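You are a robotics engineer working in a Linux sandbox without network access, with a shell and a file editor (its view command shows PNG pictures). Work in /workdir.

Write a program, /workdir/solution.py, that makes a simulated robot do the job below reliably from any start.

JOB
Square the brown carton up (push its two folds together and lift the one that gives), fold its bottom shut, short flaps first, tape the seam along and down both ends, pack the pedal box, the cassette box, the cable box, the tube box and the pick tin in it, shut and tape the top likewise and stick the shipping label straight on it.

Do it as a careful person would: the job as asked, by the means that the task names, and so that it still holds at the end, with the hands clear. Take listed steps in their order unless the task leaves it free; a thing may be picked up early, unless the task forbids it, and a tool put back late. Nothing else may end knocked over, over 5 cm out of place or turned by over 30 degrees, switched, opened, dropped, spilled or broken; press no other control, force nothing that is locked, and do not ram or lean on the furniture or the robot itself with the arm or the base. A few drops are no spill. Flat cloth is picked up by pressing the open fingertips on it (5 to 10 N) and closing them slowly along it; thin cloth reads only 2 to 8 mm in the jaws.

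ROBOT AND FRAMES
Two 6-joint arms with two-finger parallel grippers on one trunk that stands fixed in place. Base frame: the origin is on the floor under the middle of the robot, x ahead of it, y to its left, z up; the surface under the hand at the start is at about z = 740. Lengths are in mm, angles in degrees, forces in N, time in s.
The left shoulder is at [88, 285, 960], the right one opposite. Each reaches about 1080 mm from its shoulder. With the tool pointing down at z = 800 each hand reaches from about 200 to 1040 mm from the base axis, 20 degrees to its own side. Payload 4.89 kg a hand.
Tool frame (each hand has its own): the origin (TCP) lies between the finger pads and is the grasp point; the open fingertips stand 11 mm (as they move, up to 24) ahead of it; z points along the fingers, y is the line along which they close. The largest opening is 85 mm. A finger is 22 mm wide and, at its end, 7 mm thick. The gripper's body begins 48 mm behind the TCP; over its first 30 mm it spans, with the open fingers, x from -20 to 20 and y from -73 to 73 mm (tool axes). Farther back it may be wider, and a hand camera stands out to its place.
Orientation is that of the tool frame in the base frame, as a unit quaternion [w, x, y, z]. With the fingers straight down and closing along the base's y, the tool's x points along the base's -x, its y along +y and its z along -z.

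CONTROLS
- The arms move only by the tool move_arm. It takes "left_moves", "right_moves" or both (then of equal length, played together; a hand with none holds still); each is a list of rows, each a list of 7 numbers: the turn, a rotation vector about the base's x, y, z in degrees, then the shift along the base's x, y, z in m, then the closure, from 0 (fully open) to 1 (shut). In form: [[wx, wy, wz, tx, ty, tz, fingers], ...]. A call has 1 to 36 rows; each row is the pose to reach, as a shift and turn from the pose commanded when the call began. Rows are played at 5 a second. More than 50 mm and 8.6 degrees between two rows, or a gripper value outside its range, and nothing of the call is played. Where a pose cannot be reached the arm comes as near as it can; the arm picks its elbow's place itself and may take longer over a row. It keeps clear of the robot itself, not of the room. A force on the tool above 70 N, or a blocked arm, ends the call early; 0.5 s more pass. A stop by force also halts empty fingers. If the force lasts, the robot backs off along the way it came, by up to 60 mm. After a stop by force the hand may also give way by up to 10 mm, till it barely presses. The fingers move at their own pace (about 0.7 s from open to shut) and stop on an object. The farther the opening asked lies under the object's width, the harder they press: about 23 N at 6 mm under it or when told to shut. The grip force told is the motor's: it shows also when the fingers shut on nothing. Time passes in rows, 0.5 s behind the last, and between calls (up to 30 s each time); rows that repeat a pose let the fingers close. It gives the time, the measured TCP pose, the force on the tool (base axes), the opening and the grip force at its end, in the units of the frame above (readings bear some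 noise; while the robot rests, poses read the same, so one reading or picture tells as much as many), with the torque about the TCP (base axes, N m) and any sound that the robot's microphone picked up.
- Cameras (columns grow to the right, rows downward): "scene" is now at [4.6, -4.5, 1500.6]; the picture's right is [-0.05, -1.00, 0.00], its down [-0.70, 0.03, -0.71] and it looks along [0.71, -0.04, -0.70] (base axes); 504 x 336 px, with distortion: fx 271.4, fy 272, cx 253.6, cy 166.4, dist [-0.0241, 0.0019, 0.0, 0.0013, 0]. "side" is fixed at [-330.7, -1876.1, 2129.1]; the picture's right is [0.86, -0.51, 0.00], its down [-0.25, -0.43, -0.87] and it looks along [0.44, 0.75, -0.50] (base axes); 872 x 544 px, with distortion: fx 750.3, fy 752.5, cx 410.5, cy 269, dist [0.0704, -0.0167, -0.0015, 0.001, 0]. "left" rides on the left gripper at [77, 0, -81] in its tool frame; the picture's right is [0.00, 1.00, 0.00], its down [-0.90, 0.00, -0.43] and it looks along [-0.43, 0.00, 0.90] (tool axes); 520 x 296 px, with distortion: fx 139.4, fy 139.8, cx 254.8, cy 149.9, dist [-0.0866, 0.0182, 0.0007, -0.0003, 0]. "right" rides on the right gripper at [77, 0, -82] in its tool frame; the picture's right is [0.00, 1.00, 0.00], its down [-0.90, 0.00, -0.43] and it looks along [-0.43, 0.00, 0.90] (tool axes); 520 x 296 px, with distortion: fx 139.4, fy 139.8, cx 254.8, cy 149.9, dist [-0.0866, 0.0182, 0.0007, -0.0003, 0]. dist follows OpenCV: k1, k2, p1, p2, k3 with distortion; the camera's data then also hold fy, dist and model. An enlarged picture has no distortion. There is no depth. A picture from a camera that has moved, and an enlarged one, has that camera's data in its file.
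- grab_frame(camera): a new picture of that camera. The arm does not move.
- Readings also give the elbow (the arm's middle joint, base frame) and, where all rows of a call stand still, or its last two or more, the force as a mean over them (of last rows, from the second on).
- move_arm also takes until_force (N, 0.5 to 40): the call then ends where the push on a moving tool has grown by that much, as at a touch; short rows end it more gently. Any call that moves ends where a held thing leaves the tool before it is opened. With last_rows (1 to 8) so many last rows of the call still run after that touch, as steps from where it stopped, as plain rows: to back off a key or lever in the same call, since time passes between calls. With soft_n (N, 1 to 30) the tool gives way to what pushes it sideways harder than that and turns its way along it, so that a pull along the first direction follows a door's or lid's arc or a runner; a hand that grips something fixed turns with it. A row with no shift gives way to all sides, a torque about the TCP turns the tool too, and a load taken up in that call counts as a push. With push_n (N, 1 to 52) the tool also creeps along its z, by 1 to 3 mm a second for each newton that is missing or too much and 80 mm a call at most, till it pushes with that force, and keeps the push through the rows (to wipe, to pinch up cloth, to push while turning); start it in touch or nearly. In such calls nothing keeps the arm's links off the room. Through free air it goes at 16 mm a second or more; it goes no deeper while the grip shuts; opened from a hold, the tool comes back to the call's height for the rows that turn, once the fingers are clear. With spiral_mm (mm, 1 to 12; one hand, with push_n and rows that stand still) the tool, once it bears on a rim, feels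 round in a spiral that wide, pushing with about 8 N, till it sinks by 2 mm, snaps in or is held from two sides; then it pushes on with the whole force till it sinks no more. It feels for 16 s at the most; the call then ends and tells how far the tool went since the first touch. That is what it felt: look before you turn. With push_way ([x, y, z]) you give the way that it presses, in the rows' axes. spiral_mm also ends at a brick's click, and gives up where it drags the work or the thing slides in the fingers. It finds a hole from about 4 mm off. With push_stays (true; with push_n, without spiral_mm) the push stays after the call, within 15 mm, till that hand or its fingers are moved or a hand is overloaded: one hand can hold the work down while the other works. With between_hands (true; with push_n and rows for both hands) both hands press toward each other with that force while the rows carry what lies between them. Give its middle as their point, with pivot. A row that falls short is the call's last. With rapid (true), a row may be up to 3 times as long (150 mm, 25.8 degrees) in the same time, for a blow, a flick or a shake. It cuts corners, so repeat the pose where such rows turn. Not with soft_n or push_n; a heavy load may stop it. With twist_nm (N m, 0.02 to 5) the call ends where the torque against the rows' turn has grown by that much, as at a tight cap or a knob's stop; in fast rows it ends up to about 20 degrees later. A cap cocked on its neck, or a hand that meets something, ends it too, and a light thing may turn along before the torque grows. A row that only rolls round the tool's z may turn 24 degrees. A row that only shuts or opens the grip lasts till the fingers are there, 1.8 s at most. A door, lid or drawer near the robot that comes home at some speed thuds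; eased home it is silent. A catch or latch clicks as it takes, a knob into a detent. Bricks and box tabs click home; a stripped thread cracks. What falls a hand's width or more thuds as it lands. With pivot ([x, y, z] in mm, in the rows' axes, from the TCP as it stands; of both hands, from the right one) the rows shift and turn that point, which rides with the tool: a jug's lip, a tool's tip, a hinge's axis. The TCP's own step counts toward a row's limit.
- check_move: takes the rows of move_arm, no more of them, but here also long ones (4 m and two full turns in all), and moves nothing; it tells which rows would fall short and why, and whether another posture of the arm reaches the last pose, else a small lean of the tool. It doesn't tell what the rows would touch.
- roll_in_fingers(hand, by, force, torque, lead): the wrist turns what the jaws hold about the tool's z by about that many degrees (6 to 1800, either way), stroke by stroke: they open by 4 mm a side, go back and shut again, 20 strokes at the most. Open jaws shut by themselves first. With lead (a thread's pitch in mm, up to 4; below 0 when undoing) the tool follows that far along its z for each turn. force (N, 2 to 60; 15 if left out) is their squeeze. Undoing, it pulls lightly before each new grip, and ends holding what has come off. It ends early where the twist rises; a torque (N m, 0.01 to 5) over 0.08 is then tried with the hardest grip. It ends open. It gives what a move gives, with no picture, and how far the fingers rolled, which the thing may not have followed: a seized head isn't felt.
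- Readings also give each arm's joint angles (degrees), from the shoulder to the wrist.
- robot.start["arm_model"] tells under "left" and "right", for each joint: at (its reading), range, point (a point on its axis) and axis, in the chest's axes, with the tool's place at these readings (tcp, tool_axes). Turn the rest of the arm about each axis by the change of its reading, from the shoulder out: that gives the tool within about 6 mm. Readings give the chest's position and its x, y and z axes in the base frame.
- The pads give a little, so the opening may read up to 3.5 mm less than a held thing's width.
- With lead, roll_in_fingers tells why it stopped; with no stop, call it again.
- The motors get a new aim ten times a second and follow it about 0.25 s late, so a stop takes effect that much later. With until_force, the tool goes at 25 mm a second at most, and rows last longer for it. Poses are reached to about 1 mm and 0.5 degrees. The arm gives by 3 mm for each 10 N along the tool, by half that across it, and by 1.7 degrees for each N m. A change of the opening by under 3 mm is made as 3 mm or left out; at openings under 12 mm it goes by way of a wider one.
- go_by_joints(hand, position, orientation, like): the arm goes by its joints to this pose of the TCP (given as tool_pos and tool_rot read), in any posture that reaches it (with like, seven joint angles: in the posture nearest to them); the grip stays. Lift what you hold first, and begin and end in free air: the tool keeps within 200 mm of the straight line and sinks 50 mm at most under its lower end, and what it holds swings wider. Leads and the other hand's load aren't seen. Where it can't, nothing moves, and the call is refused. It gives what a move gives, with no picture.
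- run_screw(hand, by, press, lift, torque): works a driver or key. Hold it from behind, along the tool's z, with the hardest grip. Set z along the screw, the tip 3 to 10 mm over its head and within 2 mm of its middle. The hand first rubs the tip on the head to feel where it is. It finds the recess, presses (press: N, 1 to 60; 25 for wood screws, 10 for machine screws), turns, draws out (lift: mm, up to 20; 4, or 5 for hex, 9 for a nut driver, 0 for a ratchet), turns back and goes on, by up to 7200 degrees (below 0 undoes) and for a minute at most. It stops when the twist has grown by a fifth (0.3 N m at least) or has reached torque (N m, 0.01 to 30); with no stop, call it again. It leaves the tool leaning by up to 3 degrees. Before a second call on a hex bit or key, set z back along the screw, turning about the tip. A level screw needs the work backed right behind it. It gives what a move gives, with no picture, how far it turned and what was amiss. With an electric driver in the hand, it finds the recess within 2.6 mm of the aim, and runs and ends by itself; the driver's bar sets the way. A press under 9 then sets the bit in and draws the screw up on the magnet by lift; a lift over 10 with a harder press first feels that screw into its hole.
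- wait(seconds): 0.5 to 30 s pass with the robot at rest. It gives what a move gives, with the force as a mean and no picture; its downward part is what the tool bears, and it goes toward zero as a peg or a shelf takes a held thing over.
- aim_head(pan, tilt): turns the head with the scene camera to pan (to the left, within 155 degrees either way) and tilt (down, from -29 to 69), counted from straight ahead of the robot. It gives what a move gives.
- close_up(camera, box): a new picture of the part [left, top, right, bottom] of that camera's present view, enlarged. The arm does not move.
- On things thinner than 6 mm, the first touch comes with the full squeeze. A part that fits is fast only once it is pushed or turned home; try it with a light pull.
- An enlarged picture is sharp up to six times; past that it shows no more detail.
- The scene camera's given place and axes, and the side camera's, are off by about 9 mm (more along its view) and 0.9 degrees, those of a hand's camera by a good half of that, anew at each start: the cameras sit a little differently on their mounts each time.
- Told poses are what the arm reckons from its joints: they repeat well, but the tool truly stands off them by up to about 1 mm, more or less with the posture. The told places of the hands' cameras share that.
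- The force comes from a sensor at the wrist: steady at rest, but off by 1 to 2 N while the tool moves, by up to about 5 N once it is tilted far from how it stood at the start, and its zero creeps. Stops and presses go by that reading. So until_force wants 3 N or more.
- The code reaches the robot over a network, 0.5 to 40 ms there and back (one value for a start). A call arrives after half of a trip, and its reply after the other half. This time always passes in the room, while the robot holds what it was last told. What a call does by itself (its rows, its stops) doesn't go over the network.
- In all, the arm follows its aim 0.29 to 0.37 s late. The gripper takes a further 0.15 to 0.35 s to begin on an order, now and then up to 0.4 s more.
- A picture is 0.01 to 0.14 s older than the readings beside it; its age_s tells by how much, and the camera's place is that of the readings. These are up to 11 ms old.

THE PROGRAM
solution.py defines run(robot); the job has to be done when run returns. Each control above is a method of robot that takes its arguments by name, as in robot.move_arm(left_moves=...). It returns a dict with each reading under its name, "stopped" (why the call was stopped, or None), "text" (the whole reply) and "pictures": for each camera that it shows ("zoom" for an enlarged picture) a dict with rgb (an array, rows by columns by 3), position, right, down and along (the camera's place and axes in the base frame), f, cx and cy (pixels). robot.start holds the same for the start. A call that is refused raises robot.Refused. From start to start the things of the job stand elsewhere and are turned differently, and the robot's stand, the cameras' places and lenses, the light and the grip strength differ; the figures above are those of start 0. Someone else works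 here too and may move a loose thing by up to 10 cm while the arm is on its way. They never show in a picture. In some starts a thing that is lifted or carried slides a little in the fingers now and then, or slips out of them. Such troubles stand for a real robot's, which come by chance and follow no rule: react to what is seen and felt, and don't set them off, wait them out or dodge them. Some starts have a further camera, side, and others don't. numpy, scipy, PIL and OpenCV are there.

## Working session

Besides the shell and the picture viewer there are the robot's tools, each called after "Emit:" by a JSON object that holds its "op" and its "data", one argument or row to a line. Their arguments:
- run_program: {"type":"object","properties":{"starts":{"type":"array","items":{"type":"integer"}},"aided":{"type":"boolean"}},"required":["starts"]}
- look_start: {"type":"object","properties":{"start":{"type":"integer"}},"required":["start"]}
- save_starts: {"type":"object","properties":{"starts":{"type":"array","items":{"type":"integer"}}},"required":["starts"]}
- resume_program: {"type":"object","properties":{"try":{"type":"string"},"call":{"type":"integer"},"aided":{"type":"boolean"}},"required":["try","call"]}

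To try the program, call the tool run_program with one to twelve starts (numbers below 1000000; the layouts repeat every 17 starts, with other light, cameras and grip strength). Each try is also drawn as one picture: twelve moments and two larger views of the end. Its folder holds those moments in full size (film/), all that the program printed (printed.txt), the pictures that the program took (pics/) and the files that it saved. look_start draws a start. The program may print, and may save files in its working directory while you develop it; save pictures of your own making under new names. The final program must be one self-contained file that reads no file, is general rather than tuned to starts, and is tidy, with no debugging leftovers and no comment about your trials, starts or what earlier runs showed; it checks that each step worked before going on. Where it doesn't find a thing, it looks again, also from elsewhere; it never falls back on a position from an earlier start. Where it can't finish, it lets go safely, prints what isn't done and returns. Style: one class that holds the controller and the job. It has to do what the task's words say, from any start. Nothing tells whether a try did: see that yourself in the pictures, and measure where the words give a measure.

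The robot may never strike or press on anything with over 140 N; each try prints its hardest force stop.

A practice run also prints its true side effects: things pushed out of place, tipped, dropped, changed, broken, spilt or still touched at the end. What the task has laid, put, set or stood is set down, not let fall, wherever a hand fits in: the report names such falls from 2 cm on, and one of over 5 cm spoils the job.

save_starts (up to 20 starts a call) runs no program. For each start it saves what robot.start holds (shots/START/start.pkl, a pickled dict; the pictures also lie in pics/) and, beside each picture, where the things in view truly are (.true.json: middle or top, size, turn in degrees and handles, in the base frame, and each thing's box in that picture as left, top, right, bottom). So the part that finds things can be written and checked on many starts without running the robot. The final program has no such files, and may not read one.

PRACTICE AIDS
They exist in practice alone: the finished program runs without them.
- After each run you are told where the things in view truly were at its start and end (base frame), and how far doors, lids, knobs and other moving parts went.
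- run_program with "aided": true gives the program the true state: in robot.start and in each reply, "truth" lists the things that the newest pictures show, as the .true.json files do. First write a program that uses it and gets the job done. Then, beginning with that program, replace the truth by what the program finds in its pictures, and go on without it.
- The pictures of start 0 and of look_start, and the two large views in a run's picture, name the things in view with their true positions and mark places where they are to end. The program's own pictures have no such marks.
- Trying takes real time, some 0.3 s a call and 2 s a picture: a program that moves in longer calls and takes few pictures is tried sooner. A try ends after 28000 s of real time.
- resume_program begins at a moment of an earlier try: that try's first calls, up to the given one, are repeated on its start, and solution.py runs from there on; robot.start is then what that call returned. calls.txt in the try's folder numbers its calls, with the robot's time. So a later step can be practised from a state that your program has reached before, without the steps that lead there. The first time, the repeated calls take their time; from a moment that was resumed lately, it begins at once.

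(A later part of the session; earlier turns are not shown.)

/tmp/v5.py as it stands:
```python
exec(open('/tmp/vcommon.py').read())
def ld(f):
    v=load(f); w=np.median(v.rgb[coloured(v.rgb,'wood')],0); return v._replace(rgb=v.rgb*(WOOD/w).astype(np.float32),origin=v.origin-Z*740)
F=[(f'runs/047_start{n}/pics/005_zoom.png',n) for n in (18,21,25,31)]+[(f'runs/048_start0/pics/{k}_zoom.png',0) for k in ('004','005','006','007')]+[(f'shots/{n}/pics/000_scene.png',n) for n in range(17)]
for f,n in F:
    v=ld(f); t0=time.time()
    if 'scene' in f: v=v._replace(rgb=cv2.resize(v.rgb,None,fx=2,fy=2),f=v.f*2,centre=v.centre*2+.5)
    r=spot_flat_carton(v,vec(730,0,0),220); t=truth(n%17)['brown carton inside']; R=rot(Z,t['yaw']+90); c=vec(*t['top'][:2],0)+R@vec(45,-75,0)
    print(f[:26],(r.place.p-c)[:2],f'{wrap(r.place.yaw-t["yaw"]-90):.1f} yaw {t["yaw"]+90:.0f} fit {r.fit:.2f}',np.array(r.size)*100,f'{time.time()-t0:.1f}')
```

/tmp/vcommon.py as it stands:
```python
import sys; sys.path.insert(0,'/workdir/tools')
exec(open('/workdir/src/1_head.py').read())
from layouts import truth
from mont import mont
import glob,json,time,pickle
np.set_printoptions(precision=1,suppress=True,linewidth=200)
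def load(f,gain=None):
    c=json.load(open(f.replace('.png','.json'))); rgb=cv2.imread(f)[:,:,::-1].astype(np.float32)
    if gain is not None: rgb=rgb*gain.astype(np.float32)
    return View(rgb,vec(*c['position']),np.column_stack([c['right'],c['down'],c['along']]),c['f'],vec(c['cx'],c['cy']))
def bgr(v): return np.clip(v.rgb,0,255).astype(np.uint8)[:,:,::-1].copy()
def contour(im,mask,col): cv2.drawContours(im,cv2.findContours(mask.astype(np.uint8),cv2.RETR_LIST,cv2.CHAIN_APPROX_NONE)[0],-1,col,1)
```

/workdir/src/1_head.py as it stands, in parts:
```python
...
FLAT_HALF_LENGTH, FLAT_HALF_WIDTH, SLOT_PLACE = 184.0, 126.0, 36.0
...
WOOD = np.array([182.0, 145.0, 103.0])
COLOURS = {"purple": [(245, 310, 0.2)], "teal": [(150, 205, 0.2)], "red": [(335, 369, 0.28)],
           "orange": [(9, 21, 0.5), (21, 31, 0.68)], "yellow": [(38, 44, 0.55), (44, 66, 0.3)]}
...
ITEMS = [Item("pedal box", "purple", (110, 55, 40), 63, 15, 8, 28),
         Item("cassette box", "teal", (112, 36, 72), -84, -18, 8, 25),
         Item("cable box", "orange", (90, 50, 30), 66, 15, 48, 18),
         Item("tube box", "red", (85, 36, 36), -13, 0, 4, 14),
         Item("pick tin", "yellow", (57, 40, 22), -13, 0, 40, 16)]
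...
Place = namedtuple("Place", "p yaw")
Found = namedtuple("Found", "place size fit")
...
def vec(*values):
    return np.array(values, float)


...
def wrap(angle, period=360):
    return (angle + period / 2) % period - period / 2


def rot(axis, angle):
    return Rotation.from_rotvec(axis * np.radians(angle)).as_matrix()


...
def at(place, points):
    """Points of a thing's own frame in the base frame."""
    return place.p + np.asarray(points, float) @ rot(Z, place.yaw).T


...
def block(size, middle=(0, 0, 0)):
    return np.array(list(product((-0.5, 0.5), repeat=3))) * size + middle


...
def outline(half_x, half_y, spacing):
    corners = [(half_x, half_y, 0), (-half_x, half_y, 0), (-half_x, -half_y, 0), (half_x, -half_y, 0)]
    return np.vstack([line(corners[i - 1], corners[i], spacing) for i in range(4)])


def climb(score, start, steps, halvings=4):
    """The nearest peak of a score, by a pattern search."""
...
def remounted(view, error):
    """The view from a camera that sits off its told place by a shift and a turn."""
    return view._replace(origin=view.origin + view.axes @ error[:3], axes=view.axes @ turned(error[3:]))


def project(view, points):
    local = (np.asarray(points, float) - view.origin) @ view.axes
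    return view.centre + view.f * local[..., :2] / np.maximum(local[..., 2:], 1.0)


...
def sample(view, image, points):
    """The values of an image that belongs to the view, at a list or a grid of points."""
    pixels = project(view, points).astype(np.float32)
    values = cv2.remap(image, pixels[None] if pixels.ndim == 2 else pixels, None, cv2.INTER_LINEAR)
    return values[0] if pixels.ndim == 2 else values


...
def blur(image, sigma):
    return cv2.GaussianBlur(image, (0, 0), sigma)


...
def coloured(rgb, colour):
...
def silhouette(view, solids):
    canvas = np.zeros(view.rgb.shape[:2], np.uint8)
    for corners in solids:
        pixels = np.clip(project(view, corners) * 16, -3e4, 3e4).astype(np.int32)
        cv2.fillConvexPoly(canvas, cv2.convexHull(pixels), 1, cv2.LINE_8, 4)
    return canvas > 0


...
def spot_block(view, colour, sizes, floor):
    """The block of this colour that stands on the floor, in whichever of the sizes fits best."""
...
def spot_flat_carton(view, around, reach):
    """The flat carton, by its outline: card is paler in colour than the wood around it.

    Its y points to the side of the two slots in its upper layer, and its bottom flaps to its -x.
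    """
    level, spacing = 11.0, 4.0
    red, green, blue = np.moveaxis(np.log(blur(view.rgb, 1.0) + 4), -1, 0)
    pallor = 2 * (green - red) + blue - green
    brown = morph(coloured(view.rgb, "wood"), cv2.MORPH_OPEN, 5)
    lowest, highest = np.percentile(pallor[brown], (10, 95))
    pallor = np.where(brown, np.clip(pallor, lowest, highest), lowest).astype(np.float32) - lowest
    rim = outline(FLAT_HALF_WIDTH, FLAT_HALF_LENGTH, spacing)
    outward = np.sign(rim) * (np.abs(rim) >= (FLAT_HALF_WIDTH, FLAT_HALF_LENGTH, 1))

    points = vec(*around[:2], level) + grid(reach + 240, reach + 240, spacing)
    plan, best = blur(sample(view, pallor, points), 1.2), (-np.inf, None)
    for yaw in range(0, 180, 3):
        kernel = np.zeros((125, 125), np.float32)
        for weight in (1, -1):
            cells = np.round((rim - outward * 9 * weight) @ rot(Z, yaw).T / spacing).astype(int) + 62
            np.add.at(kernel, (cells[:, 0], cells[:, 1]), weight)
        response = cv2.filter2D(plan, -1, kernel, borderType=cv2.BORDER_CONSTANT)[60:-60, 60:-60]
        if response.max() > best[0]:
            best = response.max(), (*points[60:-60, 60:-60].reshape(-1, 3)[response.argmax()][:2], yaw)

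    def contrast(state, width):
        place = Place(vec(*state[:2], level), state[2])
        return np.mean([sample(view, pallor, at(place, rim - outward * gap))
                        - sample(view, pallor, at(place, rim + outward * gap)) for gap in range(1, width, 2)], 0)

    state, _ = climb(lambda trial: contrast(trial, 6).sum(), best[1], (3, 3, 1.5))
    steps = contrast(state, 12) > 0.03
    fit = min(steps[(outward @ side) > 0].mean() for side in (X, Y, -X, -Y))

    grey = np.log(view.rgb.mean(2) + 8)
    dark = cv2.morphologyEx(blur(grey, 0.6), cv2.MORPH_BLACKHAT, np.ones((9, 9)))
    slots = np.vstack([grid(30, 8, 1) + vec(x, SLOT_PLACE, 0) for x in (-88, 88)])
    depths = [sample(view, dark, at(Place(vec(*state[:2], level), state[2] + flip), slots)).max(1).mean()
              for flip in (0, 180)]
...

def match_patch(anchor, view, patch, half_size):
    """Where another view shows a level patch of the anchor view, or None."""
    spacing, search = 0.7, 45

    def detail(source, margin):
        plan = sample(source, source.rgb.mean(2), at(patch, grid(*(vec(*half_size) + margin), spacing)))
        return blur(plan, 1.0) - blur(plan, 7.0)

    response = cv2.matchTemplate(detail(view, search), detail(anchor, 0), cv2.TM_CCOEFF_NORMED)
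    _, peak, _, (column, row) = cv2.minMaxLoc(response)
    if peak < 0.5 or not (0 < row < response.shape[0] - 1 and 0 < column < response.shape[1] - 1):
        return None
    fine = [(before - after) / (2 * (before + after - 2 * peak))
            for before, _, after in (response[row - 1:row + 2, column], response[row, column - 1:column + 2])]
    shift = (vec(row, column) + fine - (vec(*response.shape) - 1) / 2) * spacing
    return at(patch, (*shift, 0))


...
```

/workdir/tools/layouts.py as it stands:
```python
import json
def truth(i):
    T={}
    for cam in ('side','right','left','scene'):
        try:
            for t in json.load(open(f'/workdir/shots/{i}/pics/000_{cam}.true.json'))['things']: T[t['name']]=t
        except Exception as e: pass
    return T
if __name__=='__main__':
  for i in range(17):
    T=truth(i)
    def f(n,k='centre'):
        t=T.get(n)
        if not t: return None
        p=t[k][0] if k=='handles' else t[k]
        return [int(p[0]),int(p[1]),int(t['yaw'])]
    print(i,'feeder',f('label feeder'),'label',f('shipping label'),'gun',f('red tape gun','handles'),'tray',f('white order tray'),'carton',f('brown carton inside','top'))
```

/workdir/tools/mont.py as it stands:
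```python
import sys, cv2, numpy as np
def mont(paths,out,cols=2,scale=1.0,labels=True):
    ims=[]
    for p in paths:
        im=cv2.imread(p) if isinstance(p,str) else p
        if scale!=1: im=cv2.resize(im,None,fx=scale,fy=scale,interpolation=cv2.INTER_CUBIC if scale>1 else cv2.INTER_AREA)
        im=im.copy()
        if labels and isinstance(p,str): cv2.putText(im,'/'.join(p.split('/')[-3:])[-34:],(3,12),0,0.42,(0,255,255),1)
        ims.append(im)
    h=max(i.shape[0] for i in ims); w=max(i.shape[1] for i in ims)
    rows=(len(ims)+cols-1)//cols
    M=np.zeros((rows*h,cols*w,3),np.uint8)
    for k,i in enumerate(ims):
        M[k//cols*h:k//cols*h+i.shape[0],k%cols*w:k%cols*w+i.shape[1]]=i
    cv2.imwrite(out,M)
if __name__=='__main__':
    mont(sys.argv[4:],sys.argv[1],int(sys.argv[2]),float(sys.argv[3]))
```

View /workdir/tmp/m.png

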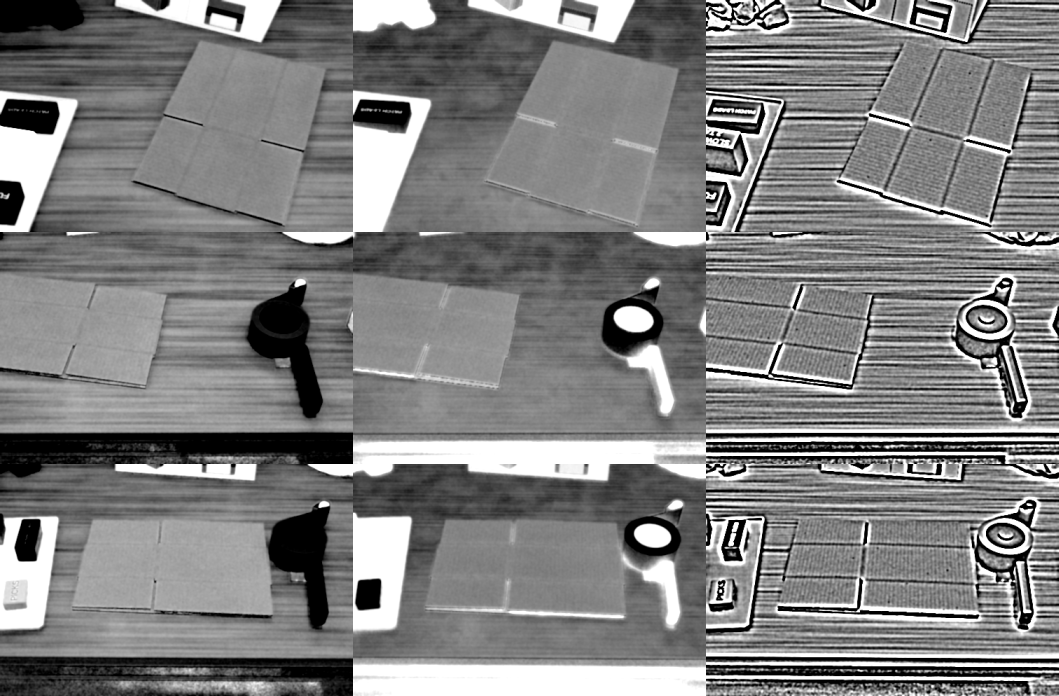

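```bash
cd /workdir && python3 - <<'E'
s=open('src/1_head.py').read()
a=s.index('    lowest, highest = np.percentile'); b=s.index('    rim = outline(FLAT_HALF_WIDTH')
s=s[:a]+'''    weight = brown.astype(np.float32)
    pallor = np.where(brown, pallor - blur(pallor * weight, 30) / (blur(weight, 30) + 1e-3), 0).clip(-0.1, 0.1)
'''+s[b:]
s=s.replace('''        for weight in (1, -1):
            cells = np.round((rim - outward * 9 * weight) @ rot(Z, yaw).T / spacing).astype(int) + 62
            np.add.at(kernel, (cells[:, 0], cells[:, 1]), weight)''','''        for sign in (1, -1):
            cells = np.round((rim - outward * 9 * sign) @ rot(Z, yaw).T / spacing).astype(int) + 62
            np.add.at(kernel, (cells[:, 0], cells[:, 1]), sign)''')
s=s.replace('''    def contrast(state, width):''','''    pallor[~brown] = -0.1

    def contrast(state, width):''').replace('''best[1], (3, 3, 1.5))''','''best[1], (3, 3, 1.5))''')
s=s.replace("[:2], yaw)\n\n    pallor[~brown]","[:2], yaw)\n    pallor[~brown]")
open('src/1_head.py','w').write(s)
E
python3 /tmp/v5.py | cut -c1-90 | grep -v "shots/\(0\|3\|5\|10\|12\)/"
```

```text
runs/047_start18/pics/005_ [-3.6  7.6] 0.8 yaw 42 fit 1.00 [151.9   2.8] 0.2
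runs/047_start21/pics/005_ [57.1 -8.9] -179.8 yaw 71 fit 0.00 [3.1 3.3] 0.2
runs/047_start25/pics/005_ [-13.1  -5.7] -0.4 yaw 99 fit 0.98 [186.8   3.2] 0.2
runs/047_start31/pics/005_ [18.1 38.8] 1.0 yaw 171 fit 0.02 [77.1  3. ] 0.2
runs/048_start0/pics/004_z [ 9.7 20. ] -0.6 yaw -3 fit 0.98 [ 2.5 43.7] 0.2
runs/048_start0/pics/005_z [ 9.8 21.7] -0.8 yaw -3 fit 0.83 [ 3.1 52.8] 0.2
runs/048_start0/pics/006_z [ 9.6 20.9] -0.7 yaw -3 fit 0.91 [ 2.8 53.8] 0.2
runs/048_start0/pics/007_z [ 7.7 18.6] -179.8 yaw -3 fit 0.00 [0. 0.] 0.2
shots/1/pics/000_scene.png [-2.5 -6.5] -0.2 yaw 42 fit 0.40 [36.6  1.2] 0.3
shots/2/pics/000_scene.png [12.2 15. ] 0.1 yaw 18 fit 0.42 [27.2  1.7] 0.3
shots/4/pics/000_scene.png [-9.2  9.8] 1.3 yaw 71 fit 0.66 [31.3  0.5] 0.3
shots/6/pics/000_scene.png [3.5 7.8] -0.7 yaw 19 fit 0.70 [42.9  1.2] 0.3
shots/7/pics/000_scene.png [-15.   16.3] 0.2 yaw 1 fit 0.77 [16.8  0.5] 0.3
shots/8/pics/000_scene.png [  4.2 -22.1] -0.8 yaw 99 fit 0.71 [25.2  0.8] 0.3
shots/9/pics/000_scene.png [5.9 4.9] -0.7 yaw -7 fit 0.44 [1.2 8.2] 0.3
shots/11/pics/000_scene.pn [-8.9 13.3] -0.4 yaw 28 fit 0.95 [48.4  1. ] 0.3
shots/13/pics/000_scene.pn [ 21.4 -11.8] 0.8 yaw 0 fit 0.91 [17.5 11.3] 0.3
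shots/14/pics/000_scene.pn [11.2 15. ] 0.5 yaw 171 fit 0.91 [12.2  1.1] 0.3
shots/15/pics/000_scene.pn [14.4 10. ] -1.1 yaw 12 fit 0.78 [21.5  1.4] 0.3
shots/16/pics/000_scene.pn [-2.4 23.7] 0.8 yaw 36 fit 0.98 [38.9  0.8] 0.3
```

```bash
cd /workdir && cat > /tmp/v6.py <<'E'
exec(open('/tmp/vcommon.py').read())
def ld(f):
    v=load(f); w=np.median(v.rgb[coloured(v.rgb,'wood')],0); return v._replace(rgb=v.rgb*(WOOD/w).astype(np.float32),origin=v.origin-Z*740)
D=pickle.load(open('runs/047_start21/data.pkl','rb')); print(D['T']['inside'],truth(4)['brown carton inside'])
v=ld('runs/047_start21/pics/005_zoom.png'); r=spot_flat_carton(v,vec(730,0,0),220); im=bgr(v)
contour(im,silhouette(v,[at(r.place,block((252,368,0),(0,0,11)))]),(0,255,0))
t=D['T']['inside']; R=rot(Z,t['yaw']+90); c=vec(*t['top'][:2],0)+R@vec(45,-75,0)
contour(im,silhouette(v,[at(Place(c,t['yaw']+90),block((252,368,0),(0,0,11)))]),(255,255,255))
cv2.imwrite('tmp/m.png',im)
E
rm -f tmp/m.png; python3 /tmp/v6.py
```

```text
{'name': 'brown carton inside', 'top': [606.0, -119.0, 818.0], 'size': [208.0, 138.0], 'yaw': -19.0, 'stamp': 6} {'name': 'brown carton inside', 'top': [606.0, -119.0, 818.0], 'size': [208.0, 138.0], 'yaw': -19.0}
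```

View /workdir/tmp/m.png

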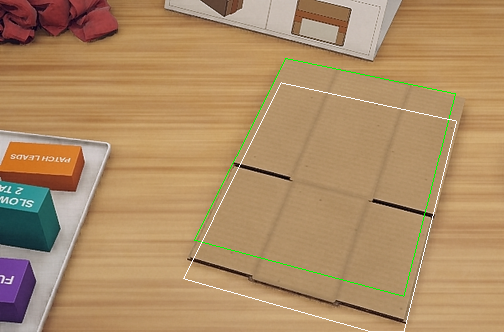

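```bash
cd /workdir && python3 - <<'E'
s=open('src/1_head.py').read()
s=s.replace('"red": [(335, 369, 0.28)]','"red": [(335, 369, 0.2)]')
a=s.index('def match_patch')
s=s[:a]+'''def facing_edges(view, place, size):
    """Short runs of four points along those edges of a box that the camera can see."""
    eye, half, runs = (view.origin - place.p) @ rot(Z, place.yaw), vec(*size) / 2, []
    for a, b in combinations(block(size), 2):
        if np.count_nonzero(a != b) == 1 and np.any((a == b) & (eye * np.sign(a) > half)):
            runs.append(np.linspace(a, b, 4 * max(1, int(np.linalg.norm(b - a) / 18)) + 2)[1:-1].reshape(-1, 4, 3))
    return np.vstack(runs)


def spot_box(view, near, size, reach, swing):
    """A box within some reach and swing of a place, by the edges that it shows."""
    red, green, blue = np.moveaxis(np.log(view.rgb + 8), -1, 0)
    look, runs = np.dstack([green, 2 * (red - green), blue - green]), facing_edges(view, near, size)

    def edge_meter(sigma):
        smooth = blur(look, sigma) * sigma / 8
        slopes = [cv2.Sobel(smooth, -1, *order) for order in ((1, 0), (0, 1))]

        def meter(states):
            turns = Rotation.from_rotvec(np.radians(states[:, 2:]) * Z).as_matrix()
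            middles = np.column_stack([states[:, :2], np.full(len(states), near.p[2])])
            points = runs.reshape(-1, 3) @ turns.transpose(0, 2, 1) + middles[:, None]
            pixels = project(view, points).reshape(len(states), -1, 4, 2)
            along = pixels[:, :, -1] - pixels[:, :, 0]
            along /= np.linalg.norm(along, axis=-1, keepdims=True)
            dx, dy = (sample(view, slope, points).reshape(len(states), -1, 4, 3) for slope in slopes)
            across = dx.mean(2) * along[..., 1:] - dy.mean(2) * along[..., :1]
            return np.linalg.norm(across, axis=-1) / (np.sqrt((dx ** 2 + dy ** 2).sum(-1)).mean(-1) + 0.03)

        return meter

    shifts, swings = np.arange(-reach, reach + 1, 6.0), np.arange(-swing, swing + 1, 3.0)
    states = np.array(list(product(shifts, shifts, swings))) + (*near.p[:2], near.yaw)
    rough, fine = edge_meter(3.0), edge_meter(1.0)
    scores = np.concatenate([rough(part).mean(1) for part in np.array_split(states, len(states) // 2000 + 1)])
    state, _ = max((climb(lambda trial: fine(trial[None]).mean(), start, (2, 2, 1))
                    for start in states[np.argsort(-scores)[:5]]), key=lambda result: result[1])
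    return Found(Place(vec(*state[:2], near.p[2]), state[2]), size, np.mean(fine(state[None]) > 0.3))


'''+s[a:]
open('src/1_head.py','w').write(s)
E
cat > /tmp/v7.py <<'E'
exec(open('/tmp/vcommon.py').read())
mount=vec(10.7,-12.4,18,-1.1,.5,-.6); rng=np.random.default_rng(0); ims=[]
def ld(f):
    v=load(f); w=np.median(v.rgb[coloured(v.rgb,'wood')],0); return remounted(v._replace(rgb=v.rgb*(WOOD/w).astype(np.float32),origin=v.origin-Z*740),mount)
for f,c,top in [('035*/pics/078',(689,5,51),179),('038*/pics/083',(692,9,52),179),('040*/pics/125',(702,3,50),102),('041*/pics/172',(702,3,50),102),('041*/pics/186',(701,3,50),105),('043*/pics/208',(701,3,50),105)]:
    v=ld(glob.glob('runs/'+f+'_zoom.png')[0]); o=f
    for reach,swing in ((24,6),(24,6),(110,24)):
        t0=time.time(); d=rng.uniform(-.8,.8,3)*(reach,reach,swing); r=spot_box(v,Place(vec(c[0]+d[0],c[1]+d[1],top/2),c[2]+d[2]),(156,228,top),reach,swing)
        o+=f' | {r.place.p[:2]-c[:2]} {r.place.yaw-c[2]:.1f} fit {r.fit:.2f} {time.time()-t0:.1f}s'
    print(o); im=bgr(v)
    for p in project(v,at(r.place,facing_edges(v,r.place,r.size).reshape(-1,3))): cv2.circle(im,tuple(int(round(x)) for x in p),0,(0,255,0))
    ims.append(im)
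mont(ims,'tmp/m.png',3,.9)
D=pickle.load(open('runs/048_start0/data.pkl','rb')) if 0 else None
for k in range(124,139):
    v=ld(f'runs/048_start0/pics/{k}_zoom.png')
    if v.f>1000 and k in(124,125,126,127,128,129,130):
        o=str(k)
        for it in ITEMS:
            t=truth(0)[it.name]; f=spot_block(v,it.colour,[it.size],4)
            if f and f.fit>.8:
                r=spot_box(v,f.place,it.size,6,3); o+=f" | {it.name[:4]} {(f.place.p-t['centre'])[:2]} {wrap(f.place.yaw-t['yaw'],180):.0f} {f.fit:.2f}> {(r.place.p-t['centre'])[:2]} {wrap(r.place.yaw-t['yaw'],180):.0f}"
        print(o)
E
rm -f tmp/m.png; python3 /tmp/v7.py
```

```text
035*/pics/078 | [14.  -4.3] 1.5 fit 0.68 0.1s | [11.7 -2.1] 2.6 fit 0.70 0.1s | [14.  -4.4] 1.5 fit 0.68 1.6s
038*/pics/083 | [ 5.5 -1.2] -0.3 fit 0.68 0.1s | [ 5.5 -1.3] -0.2 fit 0.67 0.1s | [ 5.4 -1.3] -0.2 fit 0.67 1.5s
040*/pics/125 | [-1.9 -2.6] -1.1 fit 0.84 0.1s | [-2.6 -3.2] -0.3 fit 0.81 0.1s | [-1.9 -2.6] -1.1 fit 0.84 1.3s
041*/pics/172 | [ 0.5 -0.8] 0.4 fit 0.85 0.1s | [ 0.9 -0.3] -0.2 fit 0.87 0.1s | [ 0.5 -0.8] 0.4 fit 0.85 1.2s
041*/pics/186 | [1.3 0.8] 0.1 fit 0.68 0.1s | [ 2.3 -0.4] 0.6 fit 0.76 0.1s | [ 2.3 -0.4] 0.6 fit 0.75 1.3s
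043*/pics/208 | [0.7 0. ] 1.1 fit 0.65 0.1s | [0.9 0.4] 0.6 fit 0.64 0.1s | [0.9 0.5] 0.6 fit 0.65 1.3s
124 | peda [-5.5 -1.4] 0 0.97> [-3.4 -1. ] 1 | cass [-1.1 -1.5] 0 0.98> [0.3 0.3] -0 | tube [-2.3 -0.7] 2 0.92> [-2.3 -0.6] 1
125 | peda [-5.3 -1.4] 0 0.96> [-2.8 -0.4] -0 | cass [-0.8 -0.8] -0 0.98> [0.6 0.5] -0 | cabl [-2.1 -0. ] 0 0.98> [0.8 1.1] -0 | tube [-1.8 -1.6] 0 0.93> [-2.1 -0.8] 0 | pick [-2.3  0. ] 2 0.92> [-1.3  0.3] 1
126 | cass [-0.5 -1.1] 0 0.99> [0.8 0.6] -1 | cabl [1.3 0.9] 1 0.93> [0.9 1.2] -0 | pick [2.2 1.4] 3 0.87> [-1.2  0.3] 1
127 | peda [-5.5 -0.5] 0 0.97> [-3.1  0.3] 1 | cass [-0.4  0.1] 0 0.99> [0.4 1.1] 0 | tube [-2.7 -0.6] 2 0.93> [-2.  -0.2] 1
128 | cass [0.1 0.3] 1 0.99> [1.2 0.9] -0 | cabl [0.7 1.6] 0 0.95> [1.  0.8] -0 | tube [-1.5 -0.5] 2 0.98> [-1.8 -0.4] 0 | pick [1.9 2.1] 4 0.88> [-1.1  0.5] 1
129
130 | peda [-5.5 -1.2] 0 0.96> [-3.5 -1. ] 1 | cass [ 2.4 -0.5] 6 0.97> [0.3 0.2] -1 | tube [-2.  -1.7] 0 0.98> [-2.5 -0.9] -0
```

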